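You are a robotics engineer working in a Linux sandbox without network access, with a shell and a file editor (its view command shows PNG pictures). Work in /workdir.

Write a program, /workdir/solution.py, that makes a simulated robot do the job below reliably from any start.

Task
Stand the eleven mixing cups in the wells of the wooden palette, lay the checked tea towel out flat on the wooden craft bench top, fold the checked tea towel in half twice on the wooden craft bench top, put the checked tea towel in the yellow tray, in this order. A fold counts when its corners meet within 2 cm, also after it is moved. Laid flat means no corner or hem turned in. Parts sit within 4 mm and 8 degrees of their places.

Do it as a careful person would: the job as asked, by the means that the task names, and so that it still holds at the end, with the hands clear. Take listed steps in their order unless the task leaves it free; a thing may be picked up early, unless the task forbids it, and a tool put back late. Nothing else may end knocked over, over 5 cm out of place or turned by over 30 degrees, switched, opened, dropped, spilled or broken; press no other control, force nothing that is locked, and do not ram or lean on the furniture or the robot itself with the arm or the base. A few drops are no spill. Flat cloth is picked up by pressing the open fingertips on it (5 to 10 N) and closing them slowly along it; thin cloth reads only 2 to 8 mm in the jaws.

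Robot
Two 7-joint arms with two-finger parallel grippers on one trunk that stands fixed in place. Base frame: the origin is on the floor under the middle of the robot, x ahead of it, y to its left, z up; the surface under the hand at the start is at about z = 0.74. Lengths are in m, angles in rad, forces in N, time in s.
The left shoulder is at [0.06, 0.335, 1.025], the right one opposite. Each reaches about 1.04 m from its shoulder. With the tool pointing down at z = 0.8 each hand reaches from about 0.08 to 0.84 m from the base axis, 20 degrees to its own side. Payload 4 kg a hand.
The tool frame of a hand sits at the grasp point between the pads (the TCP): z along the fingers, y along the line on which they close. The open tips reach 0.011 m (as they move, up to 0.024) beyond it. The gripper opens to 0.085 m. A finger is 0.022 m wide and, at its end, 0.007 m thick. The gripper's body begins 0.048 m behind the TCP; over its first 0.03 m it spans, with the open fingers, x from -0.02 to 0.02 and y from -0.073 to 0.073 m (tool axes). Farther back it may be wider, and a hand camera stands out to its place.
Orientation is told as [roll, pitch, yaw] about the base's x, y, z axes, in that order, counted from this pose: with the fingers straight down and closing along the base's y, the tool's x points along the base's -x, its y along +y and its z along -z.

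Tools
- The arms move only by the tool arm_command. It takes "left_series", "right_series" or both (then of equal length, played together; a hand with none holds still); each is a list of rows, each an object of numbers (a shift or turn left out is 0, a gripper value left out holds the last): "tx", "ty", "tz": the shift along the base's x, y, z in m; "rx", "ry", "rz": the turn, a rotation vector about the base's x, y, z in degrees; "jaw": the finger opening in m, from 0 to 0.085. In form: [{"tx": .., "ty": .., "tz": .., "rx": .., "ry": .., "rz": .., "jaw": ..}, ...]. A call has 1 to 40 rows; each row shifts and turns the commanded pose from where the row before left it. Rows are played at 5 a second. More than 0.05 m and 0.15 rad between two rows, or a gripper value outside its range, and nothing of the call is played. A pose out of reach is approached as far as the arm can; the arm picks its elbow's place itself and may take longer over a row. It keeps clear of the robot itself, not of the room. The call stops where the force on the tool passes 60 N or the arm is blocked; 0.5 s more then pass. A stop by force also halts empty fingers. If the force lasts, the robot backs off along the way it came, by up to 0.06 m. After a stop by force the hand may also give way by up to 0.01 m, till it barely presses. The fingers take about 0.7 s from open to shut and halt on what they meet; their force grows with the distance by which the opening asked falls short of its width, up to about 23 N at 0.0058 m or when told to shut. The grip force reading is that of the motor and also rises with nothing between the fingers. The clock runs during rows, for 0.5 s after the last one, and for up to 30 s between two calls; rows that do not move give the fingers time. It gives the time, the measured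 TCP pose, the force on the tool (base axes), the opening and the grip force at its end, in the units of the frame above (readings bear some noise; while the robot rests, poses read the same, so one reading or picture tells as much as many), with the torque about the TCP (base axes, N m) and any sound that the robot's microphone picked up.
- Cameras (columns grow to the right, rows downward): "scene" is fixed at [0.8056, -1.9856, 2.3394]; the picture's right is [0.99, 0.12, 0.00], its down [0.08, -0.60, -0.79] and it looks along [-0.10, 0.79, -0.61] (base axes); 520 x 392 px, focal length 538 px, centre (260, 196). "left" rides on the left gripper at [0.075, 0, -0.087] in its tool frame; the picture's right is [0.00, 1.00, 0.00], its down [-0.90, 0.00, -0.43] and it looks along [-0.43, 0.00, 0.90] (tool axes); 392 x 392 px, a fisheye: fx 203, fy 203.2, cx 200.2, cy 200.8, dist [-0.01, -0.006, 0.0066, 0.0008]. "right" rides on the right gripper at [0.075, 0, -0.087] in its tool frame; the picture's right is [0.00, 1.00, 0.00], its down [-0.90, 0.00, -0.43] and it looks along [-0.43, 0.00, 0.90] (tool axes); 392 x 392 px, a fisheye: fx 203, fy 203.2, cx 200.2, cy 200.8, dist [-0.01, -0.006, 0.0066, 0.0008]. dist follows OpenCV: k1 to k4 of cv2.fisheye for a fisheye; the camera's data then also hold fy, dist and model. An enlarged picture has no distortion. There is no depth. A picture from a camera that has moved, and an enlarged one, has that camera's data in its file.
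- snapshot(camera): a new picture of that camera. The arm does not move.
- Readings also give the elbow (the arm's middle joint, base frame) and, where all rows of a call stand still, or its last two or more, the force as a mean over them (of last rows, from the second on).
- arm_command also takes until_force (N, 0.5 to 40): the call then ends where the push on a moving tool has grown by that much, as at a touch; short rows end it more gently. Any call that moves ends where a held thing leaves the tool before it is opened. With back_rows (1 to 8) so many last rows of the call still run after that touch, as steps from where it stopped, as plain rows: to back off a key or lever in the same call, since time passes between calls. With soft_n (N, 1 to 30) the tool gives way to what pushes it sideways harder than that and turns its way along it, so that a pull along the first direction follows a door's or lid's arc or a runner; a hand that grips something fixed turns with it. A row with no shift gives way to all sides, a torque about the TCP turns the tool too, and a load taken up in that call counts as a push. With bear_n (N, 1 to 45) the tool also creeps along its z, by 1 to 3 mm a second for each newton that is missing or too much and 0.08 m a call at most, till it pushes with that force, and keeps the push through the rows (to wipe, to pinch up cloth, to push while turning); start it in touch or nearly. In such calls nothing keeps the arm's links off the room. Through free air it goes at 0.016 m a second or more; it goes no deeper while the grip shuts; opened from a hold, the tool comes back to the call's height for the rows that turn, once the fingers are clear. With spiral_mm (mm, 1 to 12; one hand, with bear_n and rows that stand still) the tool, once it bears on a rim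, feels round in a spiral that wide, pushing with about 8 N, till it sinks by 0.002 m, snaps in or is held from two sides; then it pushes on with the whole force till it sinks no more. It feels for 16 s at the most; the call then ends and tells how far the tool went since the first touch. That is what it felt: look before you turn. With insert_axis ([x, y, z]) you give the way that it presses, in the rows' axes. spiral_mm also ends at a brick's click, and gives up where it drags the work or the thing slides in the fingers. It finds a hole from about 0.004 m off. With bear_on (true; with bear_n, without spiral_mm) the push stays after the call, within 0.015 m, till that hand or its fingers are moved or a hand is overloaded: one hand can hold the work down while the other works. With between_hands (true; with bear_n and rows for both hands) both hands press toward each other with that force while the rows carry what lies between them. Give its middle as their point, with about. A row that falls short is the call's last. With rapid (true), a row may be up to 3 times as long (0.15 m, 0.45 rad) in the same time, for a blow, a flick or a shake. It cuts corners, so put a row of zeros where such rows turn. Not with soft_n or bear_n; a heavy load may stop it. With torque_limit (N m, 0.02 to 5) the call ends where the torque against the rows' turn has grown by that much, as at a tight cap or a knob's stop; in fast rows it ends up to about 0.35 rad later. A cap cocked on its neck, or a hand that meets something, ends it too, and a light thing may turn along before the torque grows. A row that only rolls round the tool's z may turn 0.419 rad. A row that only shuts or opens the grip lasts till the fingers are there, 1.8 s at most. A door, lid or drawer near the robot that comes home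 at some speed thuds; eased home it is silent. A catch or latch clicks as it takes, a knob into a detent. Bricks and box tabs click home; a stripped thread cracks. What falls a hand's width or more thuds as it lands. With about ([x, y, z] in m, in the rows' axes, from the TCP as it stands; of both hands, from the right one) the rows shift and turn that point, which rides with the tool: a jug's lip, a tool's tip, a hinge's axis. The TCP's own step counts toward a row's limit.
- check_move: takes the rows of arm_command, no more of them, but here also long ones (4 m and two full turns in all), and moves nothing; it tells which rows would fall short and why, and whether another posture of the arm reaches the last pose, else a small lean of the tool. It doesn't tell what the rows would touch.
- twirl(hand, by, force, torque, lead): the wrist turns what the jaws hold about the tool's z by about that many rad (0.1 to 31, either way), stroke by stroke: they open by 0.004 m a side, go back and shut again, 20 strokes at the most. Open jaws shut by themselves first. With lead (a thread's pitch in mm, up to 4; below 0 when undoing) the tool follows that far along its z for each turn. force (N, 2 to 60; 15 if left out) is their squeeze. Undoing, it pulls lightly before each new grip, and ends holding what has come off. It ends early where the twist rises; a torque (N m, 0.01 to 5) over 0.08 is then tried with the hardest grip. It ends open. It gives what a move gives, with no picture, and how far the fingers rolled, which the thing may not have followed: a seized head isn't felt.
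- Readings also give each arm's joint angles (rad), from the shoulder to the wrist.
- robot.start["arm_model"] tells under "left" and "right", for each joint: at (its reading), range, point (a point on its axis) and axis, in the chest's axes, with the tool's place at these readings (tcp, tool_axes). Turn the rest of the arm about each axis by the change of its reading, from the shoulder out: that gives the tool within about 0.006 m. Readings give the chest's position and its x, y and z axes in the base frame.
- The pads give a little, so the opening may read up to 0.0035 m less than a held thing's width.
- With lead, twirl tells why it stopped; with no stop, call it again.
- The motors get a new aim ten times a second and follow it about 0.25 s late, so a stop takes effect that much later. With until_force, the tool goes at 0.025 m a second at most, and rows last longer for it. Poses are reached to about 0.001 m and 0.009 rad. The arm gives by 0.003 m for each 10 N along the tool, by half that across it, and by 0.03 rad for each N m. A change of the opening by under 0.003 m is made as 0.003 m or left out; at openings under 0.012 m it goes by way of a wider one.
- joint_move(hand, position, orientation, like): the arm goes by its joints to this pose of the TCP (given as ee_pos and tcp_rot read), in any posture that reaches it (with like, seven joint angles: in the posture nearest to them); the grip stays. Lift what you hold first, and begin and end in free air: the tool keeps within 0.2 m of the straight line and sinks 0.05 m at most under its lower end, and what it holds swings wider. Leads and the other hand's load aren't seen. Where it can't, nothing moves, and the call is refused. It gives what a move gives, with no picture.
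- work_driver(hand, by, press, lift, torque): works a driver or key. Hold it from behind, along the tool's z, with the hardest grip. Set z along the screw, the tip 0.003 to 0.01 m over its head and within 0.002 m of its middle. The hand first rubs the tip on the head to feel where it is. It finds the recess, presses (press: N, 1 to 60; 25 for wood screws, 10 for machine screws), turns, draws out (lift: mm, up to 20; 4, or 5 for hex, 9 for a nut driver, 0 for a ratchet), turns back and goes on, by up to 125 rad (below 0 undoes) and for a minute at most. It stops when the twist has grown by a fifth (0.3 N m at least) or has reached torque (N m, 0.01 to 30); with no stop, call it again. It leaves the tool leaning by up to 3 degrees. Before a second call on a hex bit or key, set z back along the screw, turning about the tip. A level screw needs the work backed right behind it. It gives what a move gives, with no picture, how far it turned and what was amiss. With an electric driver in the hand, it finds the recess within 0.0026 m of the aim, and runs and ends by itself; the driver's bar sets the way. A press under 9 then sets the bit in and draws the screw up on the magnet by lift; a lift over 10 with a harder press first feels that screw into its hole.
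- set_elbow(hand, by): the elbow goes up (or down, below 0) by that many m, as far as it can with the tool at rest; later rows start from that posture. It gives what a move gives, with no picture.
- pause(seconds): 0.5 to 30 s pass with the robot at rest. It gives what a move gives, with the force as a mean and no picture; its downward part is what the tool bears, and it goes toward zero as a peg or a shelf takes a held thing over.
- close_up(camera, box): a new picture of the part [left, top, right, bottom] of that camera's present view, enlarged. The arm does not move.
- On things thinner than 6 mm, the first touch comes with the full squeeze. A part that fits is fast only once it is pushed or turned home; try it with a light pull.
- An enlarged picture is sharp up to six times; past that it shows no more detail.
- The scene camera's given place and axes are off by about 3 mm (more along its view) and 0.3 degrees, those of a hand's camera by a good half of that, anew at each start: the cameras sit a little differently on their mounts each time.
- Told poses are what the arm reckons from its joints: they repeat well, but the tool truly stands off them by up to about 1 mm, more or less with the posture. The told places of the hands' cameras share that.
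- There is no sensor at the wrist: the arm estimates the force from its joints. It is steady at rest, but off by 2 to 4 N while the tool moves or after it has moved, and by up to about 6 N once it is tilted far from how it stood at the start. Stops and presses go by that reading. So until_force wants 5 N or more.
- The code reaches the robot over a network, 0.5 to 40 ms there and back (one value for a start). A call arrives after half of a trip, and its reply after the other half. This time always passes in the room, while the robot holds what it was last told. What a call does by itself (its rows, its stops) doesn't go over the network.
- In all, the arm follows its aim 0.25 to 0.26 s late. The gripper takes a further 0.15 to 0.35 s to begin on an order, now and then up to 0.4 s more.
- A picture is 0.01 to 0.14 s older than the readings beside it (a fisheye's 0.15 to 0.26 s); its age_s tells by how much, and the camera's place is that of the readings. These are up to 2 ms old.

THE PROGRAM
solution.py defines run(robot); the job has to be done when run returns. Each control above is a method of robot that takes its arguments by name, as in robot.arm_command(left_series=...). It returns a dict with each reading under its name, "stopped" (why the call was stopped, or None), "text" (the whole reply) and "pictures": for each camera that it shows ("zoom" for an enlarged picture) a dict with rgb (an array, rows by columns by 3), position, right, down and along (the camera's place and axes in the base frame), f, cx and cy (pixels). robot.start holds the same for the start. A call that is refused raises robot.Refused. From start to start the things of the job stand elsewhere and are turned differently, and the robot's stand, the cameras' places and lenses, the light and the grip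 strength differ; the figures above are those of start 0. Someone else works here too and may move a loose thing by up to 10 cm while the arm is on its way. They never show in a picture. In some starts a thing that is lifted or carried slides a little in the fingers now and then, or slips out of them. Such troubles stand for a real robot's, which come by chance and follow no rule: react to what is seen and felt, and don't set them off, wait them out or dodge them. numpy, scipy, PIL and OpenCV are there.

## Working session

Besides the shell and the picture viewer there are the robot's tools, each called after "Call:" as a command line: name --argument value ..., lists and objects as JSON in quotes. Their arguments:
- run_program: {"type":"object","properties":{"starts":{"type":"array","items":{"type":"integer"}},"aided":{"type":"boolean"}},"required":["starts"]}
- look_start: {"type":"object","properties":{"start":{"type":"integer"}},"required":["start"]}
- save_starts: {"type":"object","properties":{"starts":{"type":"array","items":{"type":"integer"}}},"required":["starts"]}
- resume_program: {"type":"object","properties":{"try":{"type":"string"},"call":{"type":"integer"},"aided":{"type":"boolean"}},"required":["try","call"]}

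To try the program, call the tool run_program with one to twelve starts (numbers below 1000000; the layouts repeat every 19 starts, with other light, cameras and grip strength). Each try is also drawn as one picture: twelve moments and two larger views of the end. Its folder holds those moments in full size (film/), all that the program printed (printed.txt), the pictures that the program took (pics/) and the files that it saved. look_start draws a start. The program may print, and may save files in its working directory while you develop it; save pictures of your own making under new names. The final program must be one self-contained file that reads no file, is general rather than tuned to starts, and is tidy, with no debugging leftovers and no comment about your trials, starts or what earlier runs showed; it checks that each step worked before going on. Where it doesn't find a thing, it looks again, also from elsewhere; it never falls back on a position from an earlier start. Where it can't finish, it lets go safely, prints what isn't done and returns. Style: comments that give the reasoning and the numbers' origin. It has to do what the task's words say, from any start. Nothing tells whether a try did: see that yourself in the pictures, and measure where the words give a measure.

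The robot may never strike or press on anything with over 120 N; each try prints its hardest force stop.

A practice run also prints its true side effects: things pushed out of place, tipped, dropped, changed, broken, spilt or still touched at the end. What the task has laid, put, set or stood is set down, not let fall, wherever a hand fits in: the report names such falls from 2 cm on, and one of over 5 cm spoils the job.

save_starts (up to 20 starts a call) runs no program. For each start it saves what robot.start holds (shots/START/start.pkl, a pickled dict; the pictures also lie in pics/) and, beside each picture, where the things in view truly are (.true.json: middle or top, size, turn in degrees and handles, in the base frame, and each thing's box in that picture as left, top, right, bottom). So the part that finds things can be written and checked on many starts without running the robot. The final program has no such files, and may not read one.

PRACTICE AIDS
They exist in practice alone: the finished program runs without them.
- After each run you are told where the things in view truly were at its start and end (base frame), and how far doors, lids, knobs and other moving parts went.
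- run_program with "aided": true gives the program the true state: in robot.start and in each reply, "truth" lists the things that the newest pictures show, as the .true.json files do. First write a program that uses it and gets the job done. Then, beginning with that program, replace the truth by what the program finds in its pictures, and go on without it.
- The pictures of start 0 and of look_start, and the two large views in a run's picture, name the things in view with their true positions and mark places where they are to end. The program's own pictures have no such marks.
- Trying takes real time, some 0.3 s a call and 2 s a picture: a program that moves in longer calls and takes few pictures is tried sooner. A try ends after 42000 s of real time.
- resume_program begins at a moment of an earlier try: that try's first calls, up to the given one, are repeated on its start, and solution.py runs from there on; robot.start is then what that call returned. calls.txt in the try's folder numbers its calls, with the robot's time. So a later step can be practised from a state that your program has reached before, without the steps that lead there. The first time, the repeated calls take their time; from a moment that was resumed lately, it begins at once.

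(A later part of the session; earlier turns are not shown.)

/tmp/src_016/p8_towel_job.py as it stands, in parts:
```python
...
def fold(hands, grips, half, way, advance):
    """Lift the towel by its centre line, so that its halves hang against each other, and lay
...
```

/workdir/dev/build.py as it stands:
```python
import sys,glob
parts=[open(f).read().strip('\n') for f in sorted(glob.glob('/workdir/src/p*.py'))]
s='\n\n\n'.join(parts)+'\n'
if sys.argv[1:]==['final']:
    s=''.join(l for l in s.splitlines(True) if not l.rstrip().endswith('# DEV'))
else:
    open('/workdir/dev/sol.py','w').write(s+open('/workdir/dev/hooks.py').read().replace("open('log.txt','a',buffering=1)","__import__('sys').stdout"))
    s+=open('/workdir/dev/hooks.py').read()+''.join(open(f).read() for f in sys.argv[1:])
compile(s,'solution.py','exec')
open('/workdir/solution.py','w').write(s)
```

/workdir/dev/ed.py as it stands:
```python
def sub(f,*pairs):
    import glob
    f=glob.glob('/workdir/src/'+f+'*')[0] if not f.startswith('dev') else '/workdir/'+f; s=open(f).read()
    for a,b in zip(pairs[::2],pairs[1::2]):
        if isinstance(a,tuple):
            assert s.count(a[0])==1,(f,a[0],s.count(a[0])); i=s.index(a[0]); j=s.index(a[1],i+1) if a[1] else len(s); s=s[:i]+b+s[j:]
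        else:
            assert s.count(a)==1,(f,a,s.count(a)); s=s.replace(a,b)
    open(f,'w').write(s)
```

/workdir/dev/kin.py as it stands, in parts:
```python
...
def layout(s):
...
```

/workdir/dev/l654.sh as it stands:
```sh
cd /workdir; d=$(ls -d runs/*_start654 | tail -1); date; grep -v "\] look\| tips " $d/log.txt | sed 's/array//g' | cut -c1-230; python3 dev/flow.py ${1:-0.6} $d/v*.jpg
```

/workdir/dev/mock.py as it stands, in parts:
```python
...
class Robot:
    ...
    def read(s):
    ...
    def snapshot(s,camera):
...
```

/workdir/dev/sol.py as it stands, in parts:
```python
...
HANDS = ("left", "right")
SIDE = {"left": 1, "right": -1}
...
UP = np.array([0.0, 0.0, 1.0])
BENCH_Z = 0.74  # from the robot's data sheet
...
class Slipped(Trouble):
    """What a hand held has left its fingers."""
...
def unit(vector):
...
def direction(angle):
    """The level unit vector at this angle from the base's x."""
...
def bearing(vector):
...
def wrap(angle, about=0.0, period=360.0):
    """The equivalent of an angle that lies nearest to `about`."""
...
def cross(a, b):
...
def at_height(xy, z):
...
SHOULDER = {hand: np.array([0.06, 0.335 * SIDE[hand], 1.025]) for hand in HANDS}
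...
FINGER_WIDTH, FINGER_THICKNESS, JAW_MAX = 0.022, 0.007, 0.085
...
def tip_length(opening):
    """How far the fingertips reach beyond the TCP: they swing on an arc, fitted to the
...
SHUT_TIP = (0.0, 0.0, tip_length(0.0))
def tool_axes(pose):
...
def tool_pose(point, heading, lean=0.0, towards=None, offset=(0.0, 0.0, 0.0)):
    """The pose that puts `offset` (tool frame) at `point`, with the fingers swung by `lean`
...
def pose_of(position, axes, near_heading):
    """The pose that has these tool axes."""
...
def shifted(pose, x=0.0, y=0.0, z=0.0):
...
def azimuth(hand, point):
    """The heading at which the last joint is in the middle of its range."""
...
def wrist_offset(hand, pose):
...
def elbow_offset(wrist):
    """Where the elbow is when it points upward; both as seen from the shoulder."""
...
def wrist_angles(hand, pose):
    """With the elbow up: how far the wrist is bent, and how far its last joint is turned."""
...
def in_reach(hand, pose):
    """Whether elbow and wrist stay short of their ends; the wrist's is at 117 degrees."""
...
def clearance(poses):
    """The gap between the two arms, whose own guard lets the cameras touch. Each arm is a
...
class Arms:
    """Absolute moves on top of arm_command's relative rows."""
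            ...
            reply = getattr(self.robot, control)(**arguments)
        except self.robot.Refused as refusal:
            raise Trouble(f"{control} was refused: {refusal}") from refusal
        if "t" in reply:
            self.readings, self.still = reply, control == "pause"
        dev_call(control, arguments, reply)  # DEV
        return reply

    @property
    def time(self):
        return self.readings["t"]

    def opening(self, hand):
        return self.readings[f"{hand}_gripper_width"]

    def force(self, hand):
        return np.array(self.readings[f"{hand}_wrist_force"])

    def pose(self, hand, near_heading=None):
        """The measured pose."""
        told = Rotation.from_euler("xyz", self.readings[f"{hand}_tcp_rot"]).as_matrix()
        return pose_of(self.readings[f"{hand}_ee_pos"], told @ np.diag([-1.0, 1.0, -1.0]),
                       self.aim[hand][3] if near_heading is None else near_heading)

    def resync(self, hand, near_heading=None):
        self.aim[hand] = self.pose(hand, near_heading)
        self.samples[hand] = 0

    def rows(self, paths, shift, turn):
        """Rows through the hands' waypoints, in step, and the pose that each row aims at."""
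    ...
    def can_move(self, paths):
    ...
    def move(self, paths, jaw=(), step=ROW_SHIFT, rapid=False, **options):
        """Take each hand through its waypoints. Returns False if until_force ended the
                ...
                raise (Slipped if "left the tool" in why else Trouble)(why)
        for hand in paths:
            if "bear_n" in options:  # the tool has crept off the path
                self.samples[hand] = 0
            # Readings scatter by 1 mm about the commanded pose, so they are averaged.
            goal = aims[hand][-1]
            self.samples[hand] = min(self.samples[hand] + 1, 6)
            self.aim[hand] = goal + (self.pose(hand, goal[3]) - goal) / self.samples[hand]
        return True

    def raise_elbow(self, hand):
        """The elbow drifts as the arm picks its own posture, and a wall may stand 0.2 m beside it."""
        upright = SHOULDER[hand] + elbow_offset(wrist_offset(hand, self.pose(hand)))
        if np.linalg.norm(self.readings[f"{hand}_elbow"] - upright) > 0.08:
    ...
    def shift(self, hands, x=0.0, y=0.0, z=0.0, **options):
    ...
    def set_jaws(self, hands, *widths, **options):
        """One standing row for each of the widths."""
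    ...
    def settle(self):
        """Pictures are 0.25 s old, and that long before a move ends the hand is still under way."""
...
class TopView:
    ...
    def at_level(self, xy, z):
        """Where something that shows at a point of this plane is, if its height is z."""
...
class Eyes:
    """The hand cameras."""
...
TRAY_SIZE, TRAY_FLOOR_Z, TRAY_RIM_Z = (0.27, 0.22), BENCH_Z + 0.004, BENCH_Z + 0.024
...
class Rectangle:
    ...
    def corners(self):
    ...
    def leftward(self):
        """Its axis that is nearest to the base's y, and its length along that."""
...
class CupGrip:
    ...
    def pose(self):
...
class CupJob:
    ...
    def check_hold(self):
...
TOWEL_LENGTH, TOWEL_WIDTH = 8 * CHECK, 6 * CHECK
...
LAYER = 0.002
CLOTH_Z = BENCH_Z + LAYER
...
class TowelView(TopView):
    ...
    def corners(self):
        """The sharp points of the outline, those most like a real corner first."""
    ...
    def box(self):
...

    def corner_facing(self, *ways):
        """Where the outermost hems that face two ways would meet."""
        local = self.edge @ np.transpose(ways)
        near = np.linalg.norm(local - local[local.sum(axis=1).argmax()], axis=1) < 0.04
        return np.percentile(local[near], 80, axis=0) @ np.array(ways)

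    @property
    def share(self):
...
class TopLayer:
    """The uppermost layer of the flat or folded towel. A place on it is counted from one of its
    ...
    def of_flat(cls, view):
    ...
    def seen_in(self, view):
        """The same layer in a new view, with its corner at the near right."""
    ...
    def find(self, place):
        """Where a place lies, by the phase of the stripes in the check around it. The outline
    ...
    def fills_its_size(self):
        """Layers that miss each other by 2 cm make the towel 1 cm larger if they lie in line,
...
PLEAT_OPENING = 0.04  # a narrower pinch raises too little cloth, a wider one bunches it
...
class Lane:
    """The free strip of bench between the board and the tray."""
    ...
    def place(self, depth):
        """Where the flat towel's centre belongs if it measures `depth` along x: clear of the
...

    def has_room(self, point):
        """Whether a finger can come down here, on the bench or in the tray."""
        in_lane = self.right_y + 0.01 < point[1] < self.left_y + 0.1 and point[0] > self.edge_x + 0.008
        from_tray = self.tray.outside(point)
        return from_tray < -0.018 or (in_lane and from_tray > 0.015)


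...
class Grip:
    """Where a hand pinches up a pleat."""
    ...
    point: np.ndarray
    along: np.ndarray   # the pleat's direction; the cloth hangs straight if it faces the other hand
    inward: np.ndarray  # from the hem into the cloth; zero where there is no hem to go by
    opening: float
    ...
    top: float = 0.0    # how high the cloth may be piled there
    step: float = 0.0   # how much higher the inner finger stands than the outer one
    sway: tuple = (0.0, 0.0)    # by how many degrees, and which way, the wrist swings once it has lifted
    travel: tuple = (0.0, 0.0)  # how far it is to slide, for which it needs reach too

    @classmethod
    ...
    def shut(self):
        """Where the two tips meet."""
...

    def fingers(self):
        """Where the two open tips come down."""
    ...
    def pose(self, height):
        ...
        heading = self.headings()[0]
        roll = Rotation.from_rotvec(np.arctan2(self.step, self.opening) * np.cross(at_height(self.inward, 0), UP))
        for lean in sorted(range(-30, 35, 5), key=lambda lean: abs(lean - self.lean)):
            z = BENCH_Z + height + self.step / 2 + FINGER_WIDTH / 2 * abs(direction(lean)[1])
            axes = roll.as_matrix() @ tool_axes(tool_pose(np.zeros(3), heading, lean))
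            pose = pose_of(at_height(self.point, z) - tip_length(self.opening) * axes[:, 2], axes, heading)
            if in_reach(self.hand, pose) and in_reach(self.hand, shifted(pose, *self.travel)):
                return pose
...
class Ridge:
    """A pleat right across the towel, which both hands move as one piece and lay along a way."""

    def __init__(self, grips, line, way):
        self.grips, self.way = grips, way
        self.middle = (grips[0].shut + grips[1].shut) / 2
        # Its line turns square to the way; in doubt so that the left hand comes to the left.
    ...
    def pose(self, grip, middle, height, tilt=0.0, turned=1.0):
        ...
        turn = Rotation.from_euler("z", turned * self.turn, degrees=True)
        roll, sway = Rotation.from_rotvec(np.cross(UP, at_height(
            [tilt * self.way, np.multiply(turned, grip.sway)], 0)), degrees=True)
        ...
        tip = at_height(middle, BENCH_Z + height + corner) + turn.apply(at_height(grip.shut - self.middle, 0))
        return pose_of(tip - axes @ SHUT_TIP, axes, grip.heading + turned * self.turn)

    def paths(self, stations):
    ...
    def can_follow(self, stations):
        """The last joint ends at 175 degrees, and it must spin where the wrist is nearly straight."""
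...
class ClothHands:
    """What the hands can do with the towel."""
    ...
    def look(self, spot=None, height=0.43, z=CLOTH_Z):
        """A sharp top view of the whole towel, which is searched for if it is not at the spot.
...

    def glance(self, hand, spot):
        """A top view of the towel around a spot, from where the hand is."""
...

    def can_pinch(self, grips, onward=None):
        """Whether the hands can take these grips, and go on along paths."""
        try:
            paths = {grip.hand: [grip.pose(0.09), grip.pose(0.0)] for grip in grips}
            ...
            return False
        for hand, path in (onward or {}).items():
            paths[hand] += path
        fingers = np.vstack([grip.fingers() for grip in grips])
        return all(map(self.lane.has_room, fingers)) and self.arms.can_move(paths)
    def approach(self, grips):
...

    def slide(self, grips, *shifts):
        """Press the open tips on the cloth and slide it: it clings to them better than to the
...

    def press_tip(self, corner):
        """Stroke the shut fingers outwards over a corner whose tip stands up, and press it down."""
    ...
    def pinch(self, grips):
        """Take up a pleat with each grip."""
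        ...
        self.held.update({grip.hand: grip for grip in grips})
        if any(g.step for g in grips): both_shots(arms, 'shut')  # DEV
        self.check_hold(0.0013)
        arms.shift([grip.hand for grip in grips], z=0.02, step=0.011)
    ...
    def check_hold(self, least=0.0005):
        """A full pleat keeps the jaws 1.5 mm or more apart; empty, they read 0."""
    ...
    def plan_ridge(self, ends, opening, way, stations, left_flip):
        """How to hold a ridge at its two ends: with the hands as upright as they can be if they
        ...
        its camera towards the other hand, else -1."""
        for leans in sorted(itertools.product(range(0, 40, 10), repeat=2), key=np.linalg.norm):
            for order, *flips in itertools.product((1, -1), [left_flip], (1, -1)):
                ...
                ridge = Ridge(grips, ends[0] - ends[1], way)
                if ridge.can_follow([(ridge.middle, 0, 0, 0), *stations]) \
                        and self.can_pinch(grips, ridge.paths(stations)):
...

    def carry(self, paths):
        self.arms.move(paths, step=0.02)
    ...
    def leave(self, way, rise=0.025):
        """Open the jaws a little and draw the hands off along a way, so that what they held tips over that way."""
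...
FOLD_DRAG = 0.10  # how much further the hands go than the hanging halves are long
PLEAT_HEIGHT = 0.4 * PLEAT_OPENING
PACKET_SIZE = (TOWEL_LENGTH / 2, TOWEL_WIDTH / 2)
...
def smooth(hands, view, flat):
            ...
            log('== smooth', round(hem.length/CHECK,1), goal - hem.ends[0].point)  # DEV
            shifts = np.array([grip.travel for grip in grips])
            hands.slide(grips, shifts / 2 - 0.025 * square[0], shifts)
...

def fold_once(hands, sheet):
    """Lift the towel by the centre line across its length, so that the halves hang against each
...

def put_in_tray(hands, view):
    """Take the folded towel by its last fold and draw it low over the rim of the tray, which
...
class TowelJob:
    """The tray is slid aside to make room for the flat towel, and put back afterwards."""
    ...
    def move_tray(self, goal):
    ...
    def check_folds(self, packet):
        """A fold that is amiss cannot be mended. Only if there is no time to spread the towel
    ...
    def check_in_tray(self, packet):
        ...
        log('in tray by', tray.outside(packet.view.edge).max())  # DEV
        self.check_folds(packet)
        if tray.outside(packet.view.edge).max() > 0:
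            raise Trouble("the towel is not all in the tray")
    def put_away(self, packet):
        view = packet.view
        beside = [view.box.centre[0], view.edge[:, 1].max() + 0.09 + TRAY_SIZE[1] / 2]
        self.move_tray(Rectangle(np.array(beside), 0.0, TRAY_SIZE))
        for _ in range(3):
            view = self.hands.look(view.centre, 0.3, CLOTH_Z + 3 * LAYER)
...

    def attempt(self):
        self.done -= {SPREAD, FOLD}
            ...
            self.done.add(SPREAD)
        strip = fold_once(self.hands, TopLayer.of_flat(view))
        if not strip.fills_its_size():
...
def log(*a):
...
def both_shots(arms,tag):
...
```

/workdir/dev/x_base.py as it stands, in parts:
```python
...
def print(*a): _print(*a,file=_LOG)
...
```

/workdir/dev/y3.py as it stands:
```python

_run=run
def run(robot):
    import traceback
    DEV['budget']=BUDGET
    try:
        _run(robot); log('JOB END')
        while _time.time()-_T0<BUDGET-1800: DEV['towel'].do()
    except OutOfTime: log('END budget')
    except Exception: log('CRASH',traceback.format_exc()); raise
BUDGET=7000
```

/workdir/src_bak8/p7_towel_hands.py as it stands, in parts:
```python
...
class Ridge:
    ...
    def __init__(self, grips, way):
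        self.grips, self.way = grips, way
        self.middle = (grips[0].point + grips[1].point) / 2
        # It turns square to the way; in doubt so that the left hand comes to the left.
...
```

```bash
cd /workdir && python3 dev/build.py dev/y3.py && cat > dev/t_ledge.py <<'EOF'
import sys; sys.path.insert(0,'dev')
from sol import *
way=direction(-90)
def plan(ends,stations,lf=(-1,)):
    for leans in sorted(itertools.product((0,10,20,30,-10,-20), repeat=2), key=np.linalg.norm):
        for order, *flips in itertools.product((1, -1), lf, (1, -1)):
            grips=[]
            for hand, point, lean, flip in zip(HANDS, ends[::order], leans, flips):
                along = flip * unit(np.mean(ends, axis=0) - point)
                heading = wrap(bearing(along), azimuth(hand, point))
                grips.append(Grip(hand, point, along, np.zeros(2), 0.04, heading=heading, lean=flip * lean))
            r=Ridge(grips,ends[0]-ends[1],way)
            if r.can_follow(stations):
                el=max((SHOULDER['left']+elbow_offset(wrist_offset('left',r.pose(grips[0],*s))))[1] for s in stations)
                cl=min(clearance({g.hand:r.pose(g,*s) for g in grips}) for s in stations)
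                return order,flips,leans,round(el,2),round(cl,3),round(r.turn)
for x0 in (0.365,0.39):
  for wall in (0.10,0.122):
    for t0,t1 in ((25,10),(30,10),(35,10),(40,10),(30,20),(35,20),(40,20),(35,30),(45,10)):
        ends=np.array([[x0+0.025,wall+0.005],[x0+0.17,wall+0.005]]); m=ends.mean(0); e=m+[0,-0.245]
        st=[(m+[0,0.02],0.08,-t0,0),(m+[0,0.006],0.02,-t0,0),(m,0.03,-t0,0),((m+e)/2,0.11,0,.5),(e,0.012,t1,1),(e+[0,-0.01],0.07,t1,1)]
        print(x0,wall,t0,t1,plan(ends,st))
EOF
python3 dev/t_ledge.py
```

```text
0.365 0.1 25 10 None
0.365 0.1 30 10 None
0.365 0.1 35 10 None
0.365 0.1 40 10 None
0.365 0.1 30 20 None
0.365 0.1 35 20 None
0.365 0.1 40 20 None
0.365 0.1 35 30 None
0.365 0.1 45 10 None
0.365 0.122 25 10 None
0.365 0.122 30 10 None
0.365 0.122 35 10 None
0.365 0.122 40 10 None
0.365 0.122 30 20 None
0.365 0.122 35 20 None
0.365 0.122 40 20 None
0.365 0.122 35 30 None
0.365 0.122 45 10 None
0.39 0.1 25 10 None
0.39 0.1 30 10 None
0.39 0.1 35 10 None
0.39 0.1 40 10 None
0.39 0.1 30 20 None
0.39 0.1 35 20 None
0.39 0.1 40 20 None
0.39 0.1 35 30 None
0.39 0.1 45 10 None
0.39 0.122 25 10 None
0.39 0.122 30 10 None
0.39 0.122 35 10 None
0.39 0.122 40 10 None
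0.39 0.122 30 20 None
0.39 0.122 35 20 None
0.39 0.122 40 20 None
0.39 0.122 35 30 None
0.39 0.122 45 10 None
```

```bash
cd /workdir && cat > dev/t_ledge2.py <<'EOF'
import sys; sys.path.insert(0,'dev')
from sol import *
def P(hand,tip,heading,tilt,sway,lean=0):
    # tilt: wrist towards +y; sway: wrist towards +x (about base y, after the tilt => keeps the pad plane? no: before the tilt)
    axes=(Rotation.from_euler('x',-tilt,degrees=True)*Rotation.from_euler('y',sway,degrees=True)).as_matrix()@tool_axes(tool_pose(np.zeros(3),heading))
    return pose_of(np.array(tip)-axes@SHUT_TIP,axes,heading)
for name,y,z,tilts in (('grip',0.125,0.77,(20,30,40)),('mid',0.0,0.85,(-10,0,10)),('end',-0.12,0.755,(0,-10,-20,-30))):
  print(name)
  for hand,x in (('right',0.40),('left',0.545)):
    for heading in (0,180*-SIDE[hand]):
      for t in tilts:
        row=[]
        for s in (10,0,-10,-20,-30):
            p=P(hand,(x,y,z),heading,t,s); b,tw=wrist_angles(hand,p)
            row.append('%.3f %3d %4d'%(np.linalg.norm(wrist_offset(hand,p)),b,tw))
        print(' ',hand,heading,t,' | '.join(row))
for t in (30,):
  for hn,hf in ((180,0),(0,0),(180,-180),(0,-180)):
    for sn in (0,-10,-20,-30):
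      print('clear',hn,hf,sn,[ [round(clearance({'right':P('right',(0.40,y,z),hn,t,sn),'left':P('left',(0.545,y,z),hf,t,sf)}),3) for y,z,t in ((0.125,0.77,30),(0,0.85,0),(-0.12,0.755,-10))] for sf in (10,0,-10)])
EOF
python3 dev/t_ledge2.py
```

```text
grip
  right 0 20 0.699  95  -57 | 0.670  84  -61 | 0.640  74  -69 | 0.612  67  -78 | 0.585  63  -90
  right 0 30 0.741 122  -57 | 0.714 103  -61 | 0.686  91  -66 | 0.657  82  -74 | 0.629  76  -82
  right 0 40 0.780 129  -58 | 0.755 125  -56 | 0.728 112  -60 | 0.699  98  -67 | 0.669  90  -75
  right 180 20 0.699  95  122 | 0.670  84  118 | 0.640  74  110 | 0.612  67  101 | 0.585  63   89
  right 180 30 0.741 122  122 | 0.714 103  118 | 0.686  91  113 | 0.657  82  105 | 0.629  76   97
  right 180 40 0.780 129  121 | 0.755 125  123 | 0.728 112  119 | 0.699  98  112 | 0.669  90  104
  left 0 20 0.554  56   -7 | 0.498  39  -13 | 0.441  23  -26 | 0.387  12  -78 | 0.337  23 -137
  left 0 30 0.546  57  -22 | 0.488  42  -32 | 0.431  30  -52 | 0.375  26  -90 | 0.325  35 -125
  left 0 40 0.543  61  -34 | 0.485  49  -47 | 0.427  40  -67 | 0.371  38  -95 | 0.321  47 -119
  left -180 20 0.554  56 -187 | 0.498  39 -193 | 0.441  23 -206 | 0.387  12 -258 | 0.337  23 -317
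  left -180 30 0.546  57 -202 | 0.488  42 -212 | 0.431  30 -232 | 0.375  26 -270 | 0.325  35 -305
  left -180 40 0.543  61 -214 | 0.485  49 -227 | 0.427  40 -247 | 0.371  38 -275 | 0.321  47 -299
mid
  right 0 -10 0.508  55  -23 | 0.465  41  -30 | 0.423  28  -45 | 0.384  19  -79 | 0.351  21 -131
  right 0 0 0.542  63  -36 | 0.503  51  -44 | 0.464  41  -58 | 0.427  34  -80 | 0.394  32 -109
  right 0 10 0.578  73  -45 | 0.542  63  -52 | 0.505  54  -63 | 0.470  47  -79 | 0.436  44  -99
  right 180 -10 0.508  55  156 | 0.465  41  149 | 0.423  28  134 | 0.384  19  100 | 0.351  21   48
  right 180 0 0.542  63  143 | 0.503  51  135 | 0.464  41  121 | 0.427  34   99 | 0.394  32   70
  right 180 10 0.578  73  134 | 0.542  63  127 | 0.505  54  116 | 0.470  47  100 | 0.436  44   80
  left 0 -10 0.686  91   36 | 0.643  76   41 | 0.598  62   49 | 0.554  51   61 | 0.511  43   80
  left 0 0 0.656  80   30 | 0.610  65   34 | 0.564  50   42 | 0.519  38   57 | 0.476  30   84
  left 0 10 0.628  71   21 | 0.579  55   24 | 0.531  40   30 | 0.484  25   47 | 0.441  16   92
  left -180 -10 0.686  91 -143 | 0.643  76 -138 | 0.598  62 -130 | 0.554  51 -118 | 0.511  43  -99
  left -180 0 0.656  80 -149 | 0.610  65 -145 | 0.564  50 -137 | 0.519  38 -122 | 0.476  30  -95
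  left -180 10 0.628  71 -158 | 0.579  55 -155 | 0.531  40 -149 | 0.484  25 -132 | 0.441  16  -87
end
  right 0 0 0.456  43  -22 | 0.407  28  -32 | 0.359  15  -59 | 0.315  13 -135 | 0.277  28 -174
  right 0 -10 0.431  38   -3 | 0.379  22   -2 | 0.328   5   13 | 0.280  14 -201 | 0.240  35 -203
  right 0 -20 0.413  37   19 | 0.357  23   35 | 0.303  15   86 | 0.252  27  133 | 0.209  50 -217
  right 0 -30 0.401  40   40 | 0.344  30   62 | 0.287  29   99 | 0.233  42  129 | 0.188  67 -219
  right 180 0 0.456  43  157 | 0.407  28  147 | 0.359  15  120 | 0.315  13   44 | 0.277  28    5
  right 180 -10 0.431  38  176 | 0.379  22  177 | 0.328   5  193 | 0.280  14  -21 | 0.240  35  -23
  right 180 -20 0.413  37  199 | 0.357  23  215 | 0.303  15  266 | 0.252  27  313 | 0.209  50  -37
  right 180 -30 0.401  40  220 | 0.344  30  242 | 0.287  29  279 | 0.233  42  309 | 0.188  67  -39
  left 0 0 0.711  85   39 | 0.668  66   43 | 0.627  51   52 | 0.589  40   67 | 0.556  34   92
  left 0 -10 0.748 108   44 | 0.708  84   47 | 0.669  67   55 | 0.631  56   67 | 0.597  48   83
  left 0 -20 0.786 114   46 | 0.749 108   46 | 0.711  86   54 | 0.674  72   63 | 0.639  62   76
  left 0 -30 0.824 119   47 | 0.789 114   47 | 0.752 108   47 | 0.715  90   57 | 0.679  77   68
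  left -180 0 0.711  85 -140 | 0.668  66 -136 | 0.627  51 -127 | 0.589  40 -112 | 0.556  34  -87
  left -180 -10 0.748 108 -135 | 0.708  84 -132 | 0.669  67 -124 | 0.631  56 -112 | 0.597  48  -96
  left -180 -20 0.786 114 -133 | 0.749 108 -133 | 0.711  86 -125 | 0.674  72 -116 | 0.639  62 -103
  left -180 -30 0.824 119 -132 | 0.789 114 -132 | 0.752 108 -132 | 0.715  90 -122 | 0.679  77 -111
clear 180 0 0 [[0.056, 0.027, 0.047], [0.029, 0.007, 0.018], [-0.013, -0.028, -0.02]]
clear 180 0 -10 [[0.054, 0.063, 0.081], [0.068, 0.048, 0.062], [0.039, 0.018, 0.028]]
clear 180 0 -20 [[0.038, 0.093, 0.093], [0.052, 0.08, 0.08], [0.061, 0.066, 0.066]]
clear 180 0 -30 [[0.032, 0.105, 0.105], [0.044, 0.092, 0.092], [0.049, 0.078, 0.078]]
clear 0 0 0 [[0.025, 0.025, 0.025], [0.005, 0.005, 0.005], [-0.018, -0.028, -0.02]]
clear 0 0 -10 [[0.048, 0.048, 0.048], [0.028, 0.028, 0.028], [0.003, 0.003, 0.003]]
clear 0 0 -20 [[0.038, 0.072, 0.072], [0.051, 0.051, 0.051], [0.026, 0.026, 0.026]]
clear 0 0 -30 [[0.032, 0.094, 0.094], [0.044, 0.074, 0.074], [0.048, 0.048, 0.048]]
clear 180 -180 0 [[0.028, 0.027, 0.028], [0.005, 0.005, 0.005], [-0.015, -0.028, -0.02]]
clear 180 -180 -10 [[0.048, 0.048, 0.048], [0.025, 0.025, 0.025], [0.003, 0.003, 0.003]]
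clear 180 -180 -20 [[0.038, 0.065, 0.065], [0.042, 0.042, 0.042], [0.019, 0.019, 0.019]]
clear 180 -180 -30 [[0.032, 0.078, 0.078], [0.044, 0.055, 0.055], [0.032, 0.032, 0.032]]
clear 0 -180 0 [[-0.022, -0.022, -0.022], [-0.045, -0.045, -0.045], [-0.064, -0.064, -0.064]]
clear 0 -180 -10 [[-0.001, -0.001, -0.001], [-0.022, -0.022, -0.022], [-0.04, -0.04, -0.04]]
clear 0 -180 -20 [[0.023, 0.023, 0.023], [0.001, 0.001, 0.001], [-0.018, -0.018, -0.018]]
clear 0 -180 -30 [[0.032, 0.046, 0.046], [0.024, 0.024, 0.024], [0.005, 0.005, 0.005]]
```

```bash
cd /workdir && python3 - <<'EOF'
s=open('dev/t_ledge.py').read()
s=s.replace("(0.365,0.39)","(0.375,0.395,0.415,0.435)").replace("(0.10,0.122)","(0.122,)").replace("((25,10),(30,10),(35,10),(40,10),(30,20),(35,20),(40,20),(35,30),(45,10))","((30,-10),(30,0),(35,0),(40,0),(30,5),(30,10),(30,15))").replace("((m+e)/2,0.11,0,.5)","((m+e)/2,0.11,(t1-t0)/2,.5),(m+0.8*(e-m),0.06,0.8*t1-0.2*t0,.8)")
s=s.replace("return order,flips,leans,round(el,2),round(cl,3),round(r.turn)","return order,flips,leans,round(el,2),round(cl,3),round(r.turn),np.round([wrist_angles('right',r.pose(grips[1],*s)) for s in stations[2:]]).tolist()")
open('dev/t_ledge.py','w').write(s)
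EOF
python3 dev/t_ledge.py
```

```text
0.375 0.122 30 -10 (-1, [-1, 1], (0, 10), 0.32, 0.028, 0, [[92.0, -67.0], [68.0, -66.0], [46.0, -67.0], [29.0, -70.0], [37.0, -62.0]])
0.375 0.122 30 0 (-1, [-1, 1], (0, 10), 0.32, 0.028, 0, [[92.0, -67.0], [61.0, -65.0], [36.0, -62.0], [16.0, -60.0], [25.0, -49.0]])
0.375 0.122 35 0 (-1, [-1, 1], (0, 20), 0.34, 0.032, 0, [[91.0, -71.0], [58.0, -78.0], [31.0, -89.0], [14.0, -134.0], [17.0, -91.0]])
0.375 0.122 40 0 (-1, [-1, -1], (-10, 30), 0.35, 0.023, 0, [[91.0, 105.0], [58.0, 89.0], [33.0, 61.0], [28.0, 7.0], [23.0, 34.0]])
0.375 0.122 30 5 None
0.375 0.122 30 10 None
0.375 0.122 30 15 None
0.395 0.122 30 -10 (-1, [-1, 1], (0, 10), 0.32, 0.028, 0, [[94.0, -65.0], [69.0, -64.0], [47.0, -65.0], [30.0, -67.0], [38.0, -59.0]])
0.395 0.122 30 0 (-1, [-1, 1], (0, 10), 0.32, 0.028, 0, [[94.0, -65.0], [62.0, -63.0], [37.0, -60.0], [17.0, -55.0], [26.0, -45.0]])
0.395 0.122 35 0 (-1, [-1, 1], (0, 20), 0.34, 0.041, 0, [[92.0, -69.0], [58.0, -76.0], [31.0, -85.0], [13.0, -125.0], [17.0, -85.0]])
0.395 0.122 40 0 (-1, [-1, -1], (0, 30), 0.35, 0.022, 0, [[91.0, 107.0], [57.0, 91.0], [32.0, 64.0], [26.0, 10.0], [22.0, 38.0]])
0.395 0.122 30 5 (-1, [-1, 1], (0, 10), 0.32, 0.028, 0, [[94.0, -65.0], [59.0, -63.0], [32.0, -56.0], [11.0, -38.0], [21.0, -33.0]])
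0.395 0.122 30 10 None
0.395 0.122 30 15 None
0.415 0.122 30 -10 (-1, [-1, 1], (0, 20), 0.32, 0.046, 0, [[85.0, -70.0], [62.0, -73.0], [41.0, -81.0], [25.0, -96.0], [31.0, -81.0]])
0.415 0.122 30 0 (-1, [-1, 1], (0, 20), 0.32, 0.046, 0, [[85.0, -70.0], [56.0, -74.0], [30.0, -82.0], [13.0, -116.0], [17.0, -79.0]])
0.415 0.122 35 0 (-1, [-1, 1], (0, 20), 0.34, 0.047, 0, [[93.0, -66.0], [59.0, -74.0], [31.0, -82.0], [13.0, -116.0], [17.0, -79.0]])
0.415 0.122 40 0 (-1, [-1, -1], (0, 30), 0.35, 0.03, 0, [[91.0, 109.0], [57.0, 93.0], [31.0, 67.0], [25.0, 14.0], [21.0, 42.0]])
0.415 0.122 30 5 (-1, [-1, -1], (-10, 30), 0.32, 0.044, 0, [[77.0, 101.0], [48.0, 88.0], [25.0, 55.0], [26.0, -3.0], [18.0, 21.0]])
0.415 0.122 30 10 (-1, [-1, -1], (-10, 30), 0.32, 0.044, 0, [[77.0, 101.0], [45.0, 87.0], [21.0, 44.0], [30.0, -18.0], [18.0, -3.0]])
0.415 0.122 30 15 None
0.435 0.122 30 -10 (-1, [-1, 1], (0, 20), 0.32, 0.05, 0, [[86.0, -67.0], [62.0, -71.0], [41.0, -78.0], [26.0, -92.0], [31.0, -77.0]])
0.435 0.122 30 0 (-1, [-1, 1], (-10, 20), 0.32, 0.025, 0, [[86.0, -67.0], [56.0, -72.0], [30.0, -78.0], [13.0, -106.0], [18.0, -73.0]])
0.435 0.122 35 0 (-1, [-1, -1], (-10, 30), 0.34, 0.049, 0, [[84.0, 107.0], [54.0, 94.0], [30.0, 69.0], [23.0, 18.0], [19.0, 46.0]])
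0.435 0.122 40 0 (-1, [-1, -1], (-10, 30), 0.35, 0.051, 0, [[91.0, 111.0], [57.0, 95.0], [31.0, 70.0], [23.0, 18.0], [19.0, 46.0]])
0.435 0.122 30 5 (-1, [-1, -1], (-10, 30), 0.32, 0.052, 0, [[78.0, 103.0], [48.0, 91.0], [24.0, 59.0], [24.0, -0.0], [16.0, 25.0]])
0.435 0.122 30 10 (-1, [-1, -1], (-10, 30), 0.32, 0.052, 0, [[78.0, 103.0], [45.0, 89.0], [20.0, 48.0], [27.0, -16.0], [16.0, -2.0]])
0.435 0.122 30 15 (-1, [-1, -1], (-20, 30), 0.32, 0.058, 0, [[78.0, 103.0], [41.0, 88.0], [18.0, 32.0], [32.0, -28.0], [19.0, -24.0]])
```

```bash
cd /workdir
python3 - <<'EOF'
import sys; sys.path.insert(0,'dev')
from ed import sub
sub('p7',
('    step: float = 0.0   # how much','    travel: tuple'),'',
('    @property\n    def shut(self):','    def fingers(self):'),'',
('        roll = Rotation.from_rotvec(np.arctan2(self.step','            if in_reach(self.hand, pose) and'),
'''        for lean in sorted(range(-30, 35, 5), key=lambda lean: abs(lean - self.lean)):
            z = BENCH_Z + height + FINGER_WIDTH / 2 * abs(direction(lean)[1])
            pose = tool_pose(at_height(self.point, z), heading, lean, offset=(0, 0, tip_length(self.opening)))
''',
'''    """A pleat right across the towel, which both hands move as one piece and lay along a way."""''',
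'''    """A pleat, fold or hem right across the towel, which both hands move as one piece along a way."""''',
'(grips[0].shut + grips[1].shut) / 2','(grips[0].point + grips[1].point) / 2',
('        roll, sway = Rotation','        return pose_of(tip'),
'''        roll = Rotation.from_rotvec(np.cross(UP, at_height(tilt * self.way, 0)), degrees=True)
        axes = (roll * turn).as_matrix() @ tool_axes(tool_pose(np.zeros(3), grip.heading, grip.lean))
        tip = at_height(middle, BENCH_Z + height + abs(axes[2, 0]) * FINGER_WIDTH / 2)
        tip += turn.apply(at_height(grip.point - self.middle, 0))
''',
('    def glance(self','    def can_pinch('),'',
'''    def can_pinch(self, grips, onward=None):
        """Whether the hands can take these grips, and go on along paths."""
''','''    def can_pinch(self, grips):
''',
'''        for hand, path in (onward or {}).items():
            paths[hand] += path
''','',
('    def slide(self','    def press_tip'),
'''    def slide(self, grips, paths):
        """Press the open tips on the cloth and slide it along paths: it clings to them better
        than to the bench."""
        arms = self.arms
        self.approach(grips)
        arms.set_jaws(HANDS, *[grips[0].opening] * 3, bear_n=6)
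        arms.move({hand: [shifted(pose, z=arms.aim[hand][2] - pose[2]) for pose in paths[hand]]
                   for hand in HANDS}, step=0.015, bear_n=6)
        log('slid', [arms.force(h) for h in HANDS])  # DEV
        arms.shift(HANDS, z=0.08)

''',
"        if any(g.step for g in grips): both_shots(arms, 'shut')  # DEV\n",'',
"itertools.product(range(0, 40, 10), repeat=2)","itertools.product((0, 10, 20, 30, -10), repeat=2)",
('                if ridge.can_follow([(ridge.middle','                    log('),
'''                if ridge.can_follow(stations) and self.arms.can_move(ridge.paths(stations)):
''',
'''    def carry(self, paths):''',
'''    def scoop(self, ridge, stations):
        """Take a hem that sticks out into the air by its faces. The stations lead from above it
        till the lower fingers have lifted it."""
        arms = self.arms
        arms.move(ridge.paths(stations[:1]), jaw=ridge.grips[0].opening, rapid=True)
        if not arms.move(ridge.paths(stations[1:2]), until_force=10):
            arms.move(ridge.paths(stations[:1]))
            raise Slipped("the fingers met something on their way under the hem")
        both_shots(arms, 'down')  # DEV
        arms.move(ridge.paths(stations[2:]), step=0.005)
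        both_shots(arms, 'up')  # DEV
        arms.set_jaws(HANDS, 0.02, 0, 0)
        self.held = {grip.hand: grip for grip in ridge.grips}
        both_shots(arms, 'shut'); log('scooped', [(arms.opening(h), arms.force(h), self.tip(h)) for h in HANDS])  # DEV
        self.check_hold()

    def carry(self, paths):''',
'''    def has_room(self, point):''',
'''    @property
    def hem_x(self):
        """Where the open side of the folded towel belongs. Nearer the robot, the right wrist
        would have to bend through straight in the second fold."""
        return max(self.edge_x + 0.037, 0.385)

    @property
    def ledge(self):
        """Where the tray stands for the folds: clear of the towel's width, no further left than
        the right hand reaches when tilted, and so that the first fold is drawn along its rim."""
        wall = max(self.right_y + TOWEL_WIDTH + 0.03, 0.115)
        return Rectangle(np.array([self.hem_x + 0.068, wall + TRAY_SIZE[1] / 2]), 0.0, TRAY_SIZE)

    def has_room(self, point):''')
sub('p6',('    def corner_facing','    @property\n    def share'),
'''    def corner_facing(self, *ways):
        """Where the outermost hems that face two ways would meet."""
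        local = self.edge @ np.transpose(ways)
        near = np.linalg.norm(local - local[local.sum(axis=1).argmax()], axis=1) < 0.04
        return np.percentile(local[near], 80, axis=0) @ np.array(ways)

''')
sub('p8',
('            shifts = np.array([grip.travel','            return True\n    return False\n\n\ndef take_heap'),
'''            hands.slide(grips, {grip.hand: [shifted(grip.pose(0), *shift) for shift in (
                grip.travel / 2 - 0.025 * square[0], grip.travel)] for grip in grips})
''',
('def fold_once(','def put_in_tray'),
'''def centre_line(sheet, left_inset):
    """The places to hold the flat towel by, on the centre line across its length."""
    insets = (0.04, left_inset)[::1 if sheet.axes[1][1] > 0 else -1]
    return np.array([sheet.find((TOWEL_LENGTH / 2, across)) for across in (insets[0], TOWEL_WIDTH - insets[1])])


def turn_lengthwise(hands, sheet):
    """Slide the flat towel round till its length runs away from the robot, which makes room
    for the tray beside it."""
    ends, lane = centre_line(sheet, 0.04), hands.lane
    line = ends.mean(axis=0)
    goal = np.array([lane.place(TOWEL_LENGTH)[0], lane.ledge.corners[:, 1].min() - TOWEL_WIDTH / 2 - 0.018])
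    goal[1] = min(goal[1], line[1])
    log('== turn', round(sheet.view.box.angle), line, goal)  # DEV
    stations = [(line, 0.09, 0, 0)] + [(line + share ** 3 * (goal - line), 0, 0, share)
                                       for share in np.linspace(0, 1, 7)]
    ridge = hands.plan_ridge(ends, PLEAT_OPENING, direction(0), stations, 1)
    hands.slide(ridge.grips, ridge.paths(stations[2:]))
    return goal


def fold_once(hands, sheet):
    """Lift the towel by the centre line across its length, so that the halves hang against each
    other, and lay them down together: no hem is touched, and the pinched ridge becomes the fold.
    The strip's left end comes to lie over the rim of the tray."""
    inset, tilt, lane = 0.075, 20, hands.lane
    left, breadth = lane.tray.leftward
    way = direction(bearing(left) - 90)
    ends = centre_line(sheet, inset)
    line, hanging = ends.mean(axis=0), TOWEL_LENGTH / 2 - PLEAT_HEIGHT
    end = lane.tray.centre + (OVERHANG - breadth / 2 - (TOWEL_WIDTH + inset - 0.04) / 2) * left
    end += (lane.hem_x + hanging - end[0]) * way
    start = end - (hanging + FOLD_DRAG) * way
    log('== fold 1', round(sheet.view.box.angle), (1000 * (ends - sheet.view.box.centre) @ sheet.axes[0]).round(), end)  # DEV
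    lifting = [(line + (0.15 + 0.85 * share) * (start - line), hanging + 0.035, share * tilt, share)
               for share in np.linspace(0, 1, 3)]
    # The way sets out shallow, so that the hems are brushed backwards as they touch and do not buckle.
    laying = [(point, height, tilt) for point, height in (
        (start + 0.02 * way, hanging + 0.006), (start + 0.08 * way, hanging - 0.025),
        (end - 0.05 * way, 0.03), (end - 0.025 * way, 0.014), (end, 0.011))]
    ridge = hands.plan_ridge(ends, PLEAT_OPENING, way, [(line, 0.09, 0, 0), (line, 0, 0, 0), *lifting, *laying], 1)
    hands.pinch(ridge.grips)
    hands.carry(ridge.paths(lifting))
    hands.carry(ridge.paths(laying))
    hands.leave(way)
    # The half that hung behind lies on top. Counted from its other end, a hem's pattern is reversed.
    senses = [np.sign(direction(bearing(axis) + ridge.turn).sum()) for axis in sheet.axes]
    return replace(sheet, stripes=sheet.stripes * senses, size=sheet.size / (2, 1))


def fold_again(hands, strip):
    """Take both layers of the strip's left end, which sticks out over the rim, and carry them
    over on to its right end. A pinch from above would shift one layer against the other."""
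    view, (away, left), tray = strip.view, strip.axes, hands.lane.tray
    tilt, opening, depth, rim = 30, 0.04, 0.016, TRAY_RIM_Z - BENCH_Z
    hem = view.at_level([view.corner_facing(side * away, left) for side in (-1, 1)], TRAY_RIM_Z + 2 * LAYER)
    goal = np.array([view.corner_facing(side * away, -left) for side in (-1, 1)])
    overhang = (hem - tray.centre) @ tray.leftward[0] + tray.leftward[1] / 2
    log('== fold 2', hem, goal, 'overhang', overhang)  # DEV
    outward, way = (direction(bearing(ends[1] - ends[0]) + turn) for ends, turn in ((hem, 90), (goal, -90)))
    cosine, sine = direction(tilt)

    def lower_tips_at(beyond, height):
        """The station with the lower fingertips this far beyond the hem."""
        return hem.mean(axis=0) + (beyond - opening / 2 * cosine) * outward, height + opening / 2 * sine, -tilt, 0

    beyond, low = -depth * sine, rim - depth * cosine
    taking = [lower_tips_at(beyond + 0.006 + 0.045 * sine, low + 0.045 * cosine), lower_tips_at(beyond + 0.006, low),
              lower_tips_at(beyond - 0.001, low), lower_tips_at(beyond - 0.004, low + 0.014)]
    start, end = taking[-1][0], goal.mean(axis=0) - (depth + 0.004) * way
    # On a triangular path the lifted half hangs slack, and does not pull at the other.
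    folding = [(start + share * (end - start), height, (share - 1) * tilt, share) for share, height in (
        (0.1, 0.06), (0.45, 0.11), (0.85, 0.055), (1.0, 0.014))]
    ends = hem + 0.025 * np.outer([1, -1], unit(hem[1] - hem[0]))
    ridge = hands.plan_ridge(ends, opening, way, taking + folding, -1)
    hands.scoop(ridge, taking)
    hands.carry(ridge.paths(folding))
    hands.arms.settle(); both_shots(hands.arms, 'over')  # DEV
    hands.leave(way, 0.012)
    packet = replace(strip, stripes=-strip.stripes, size=strip.size / (1, 2))
    return packet.seen_in(hands.look(goal.mean(axis=0) - TOWEL_WIDTH / 4 * way, 0.3, CLOTH_Z + 3 * LAYER))


''',
'PLEAT_HEIGHT = 0.4','OVERHANG = 0.034  # leaves 25 mm beyond the rim, which still stand out level\nPLEAT_HEIGHT = 0.4')
sub('p9',
('        view = packet.view\n        beside','        for _ in range(3):'),
'''        view = packet.view
        self.move_tray(self.lane.ledge)
''',
('        strip = fold_once(','        self.check_folds(packet)\n        self.put_away'),
'''        packet = self.fold(view)
''',
'    def attempt(self):',
'''    def fold(self, view):
        hands, lane = self.hands, self.lane
        spot = turn_lengthwise(hands, TopLayer.of_flat(view))
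        hands.look(spot)  # DEV
        self.move_tray(lane.ledge)
        strip = fold_once(hands, TopLayer.of_flat(hands.look(spot)))
        spot = np.array([lane.hem_x + TOWEL_LENGTH / 4, lane.left_y - 0.06])
        strip = strip.seen_in(hands.look(spot, 0.35, CLOTH_Z + LAYER))
        strip.fills_its_size()  # DEV
        return fold_again(hands, strip)

    def attempt(self):''')
EOF
cat > dev/y11.py <<'EOF'
# resume experiments on 027_start614 call 105 (flat towel)
def setup(robot):
    global _T0
    _T0=_time.time()
    eyes=Eyes(Arms(robot)); arms=eyes.arms
    eyes.cast={'right':np.array([0.0791,0.1072]),'left':np.array([0.051,0.0786])}
    for h in HANDS: arms.resync(h,-45*SIDE[h]); eyes.snapshot(h)
    job=TowelJob.__new__(TowelJob); job.eyes=eyes; job.done=set()
    job.lane=Lane(0.35,-0.1965,Rectangle(np.array([0.5495,0.4246]),0,TRAY_SIZE)); job.hands=ClothHands(eyes,job.lane)
    job.tray_home=Rectangle(np.array([0.5501,0.2801]),4.3,TRAY_SIZE); job.tray_aside=job.lane.tray
    DEV['arms']=arms
    return job
def run(robot):
    import traceback
    try: experiment(setup(robot))
    except Exception: log('CRASH',traceback.format_exc()[-700:])
def experiment(job):
    job.may_start_afresh=lambda:False
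    packet=job.fold(job.hands.look()); job.check_folds(packet)
EOF
sed 's/654/614/' dev/l654.sh > dev/l614.sh
python3 - <<'EOF'
import sys; sys.path.insert(0,'/workdir/dev')
import kin
T=kin.layout(614%19); print({k:v for k,v in T.items() if 'board' in k or 'bench' in k or 'tray' in k})
EOF
grep -n "stage" dev/mock.py | cut -c1-200
```

```text
{'wooden craft bench top': {'name': 'wooden craft bench top', 'top': [0.745, -0.005, 0.74], 'size': [1.39, 0.79], 'yaw': -90.0}, 'towel tray': {'name': 'towel tray', 'top': [0.552, 0.279, 0.744], 'size': [0.214, 0.264], 'yaw': -86.0}, 'yellow tray': {'name': 'yellow tray', 'centre': [0.552, 0.279, 0.752], 'size': [0.22, 0.27, 0.024], 'yaw': -86.0, 'tilt': 0, 'foot_top_z': [0.74, 0.764], 'box': [317, 145, 391, 250]}, 'cup board': {'name': 'cup board', 'centre': [0.56, -0.33, 0.748], 'size': [0.27, 0.35, 0.016], 'yaw': -90.0, 'tilt': 0, 'foot_top_z': [0.74, 0.756], 'box': [64, 125, 187, 265]}}
16:        s.stage=0
19:        return [so.Rectangle(m-[0,0.15],40,(0.16,0.13)),so.Rectangle(m,40,(0.25,0.2)),so.Rectangle(m,0,(L,W)),so.Rectangle(m,92,(L,W)),so.Rectangle(q,92,(W,L/2)),so.Rectangle(q,92,(W,L/2)),so.Recta
62:                        s.stage=max(s.stage,3*(MODE=='flat' and s.held[h]=='tray')); rel|=s.held[h]=='cloth'; s.held[h]=None; s.w[h]=r['jaw']
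63:        s.stage+=rel
87:    r.stage=3
```

```bash
cd /workdir && grep -n "def scoop\|def ledge\|def turn_lengthwise\|def fold(" src/*; ls dev/y11.py dev/l614.sh; sed -n 17,20p dev/mock.py
```

```text
src/p7_towel_hands.py:42:    def ledge(self):
src/p7_towel_hands.py:324:    def scoop(self, ridge, stations):
src/p8_towel_job.py:224:def turn_lengthwise(hands, sheet):
src/p9_run.py:69:    def fold(self, view):
dev/l614.sh
dev/y11.py
    def towel(s):
        m=np.array([max(B[0]-0.16,0.38)+0.1434,B[1]+0.39]); L,W=0.3904,0.2928; q=np.array([0.384+L/4,max(B[1]+0.135+0.196,-0.025)])
        return [so.Rectangle(m-[0,0.15],40,(0.16,0.13)),so.Rectangle(m,40,(0.25,0.2)),so.Rectangle(m,0,(L,W)),so.Rectangle(m,92,(L,W)),so.Rectangle(q,92,(W,L/2)),so.Rectangle(q,92,(W,L/2)),so.Rectangle(q-[0,0.073],2,(L/2,W/2)),so.Rectangle(s.tray.centre,s.tray.angle,(L/2,W/2))][min(s.stage,7)]
    def truth(s): return [dict(c,centre=c['centre'].tolist()) for c in s.cups]+[dict(name='wooden palette',centre=[B[0]+0.09,B[1],0.758],yaw=-90),dict(name='tea towel',own_corners=so.at_height(s.towel().corners,0.741).round(3).tolist(),lies_open=1,top_z=0.74)]
```

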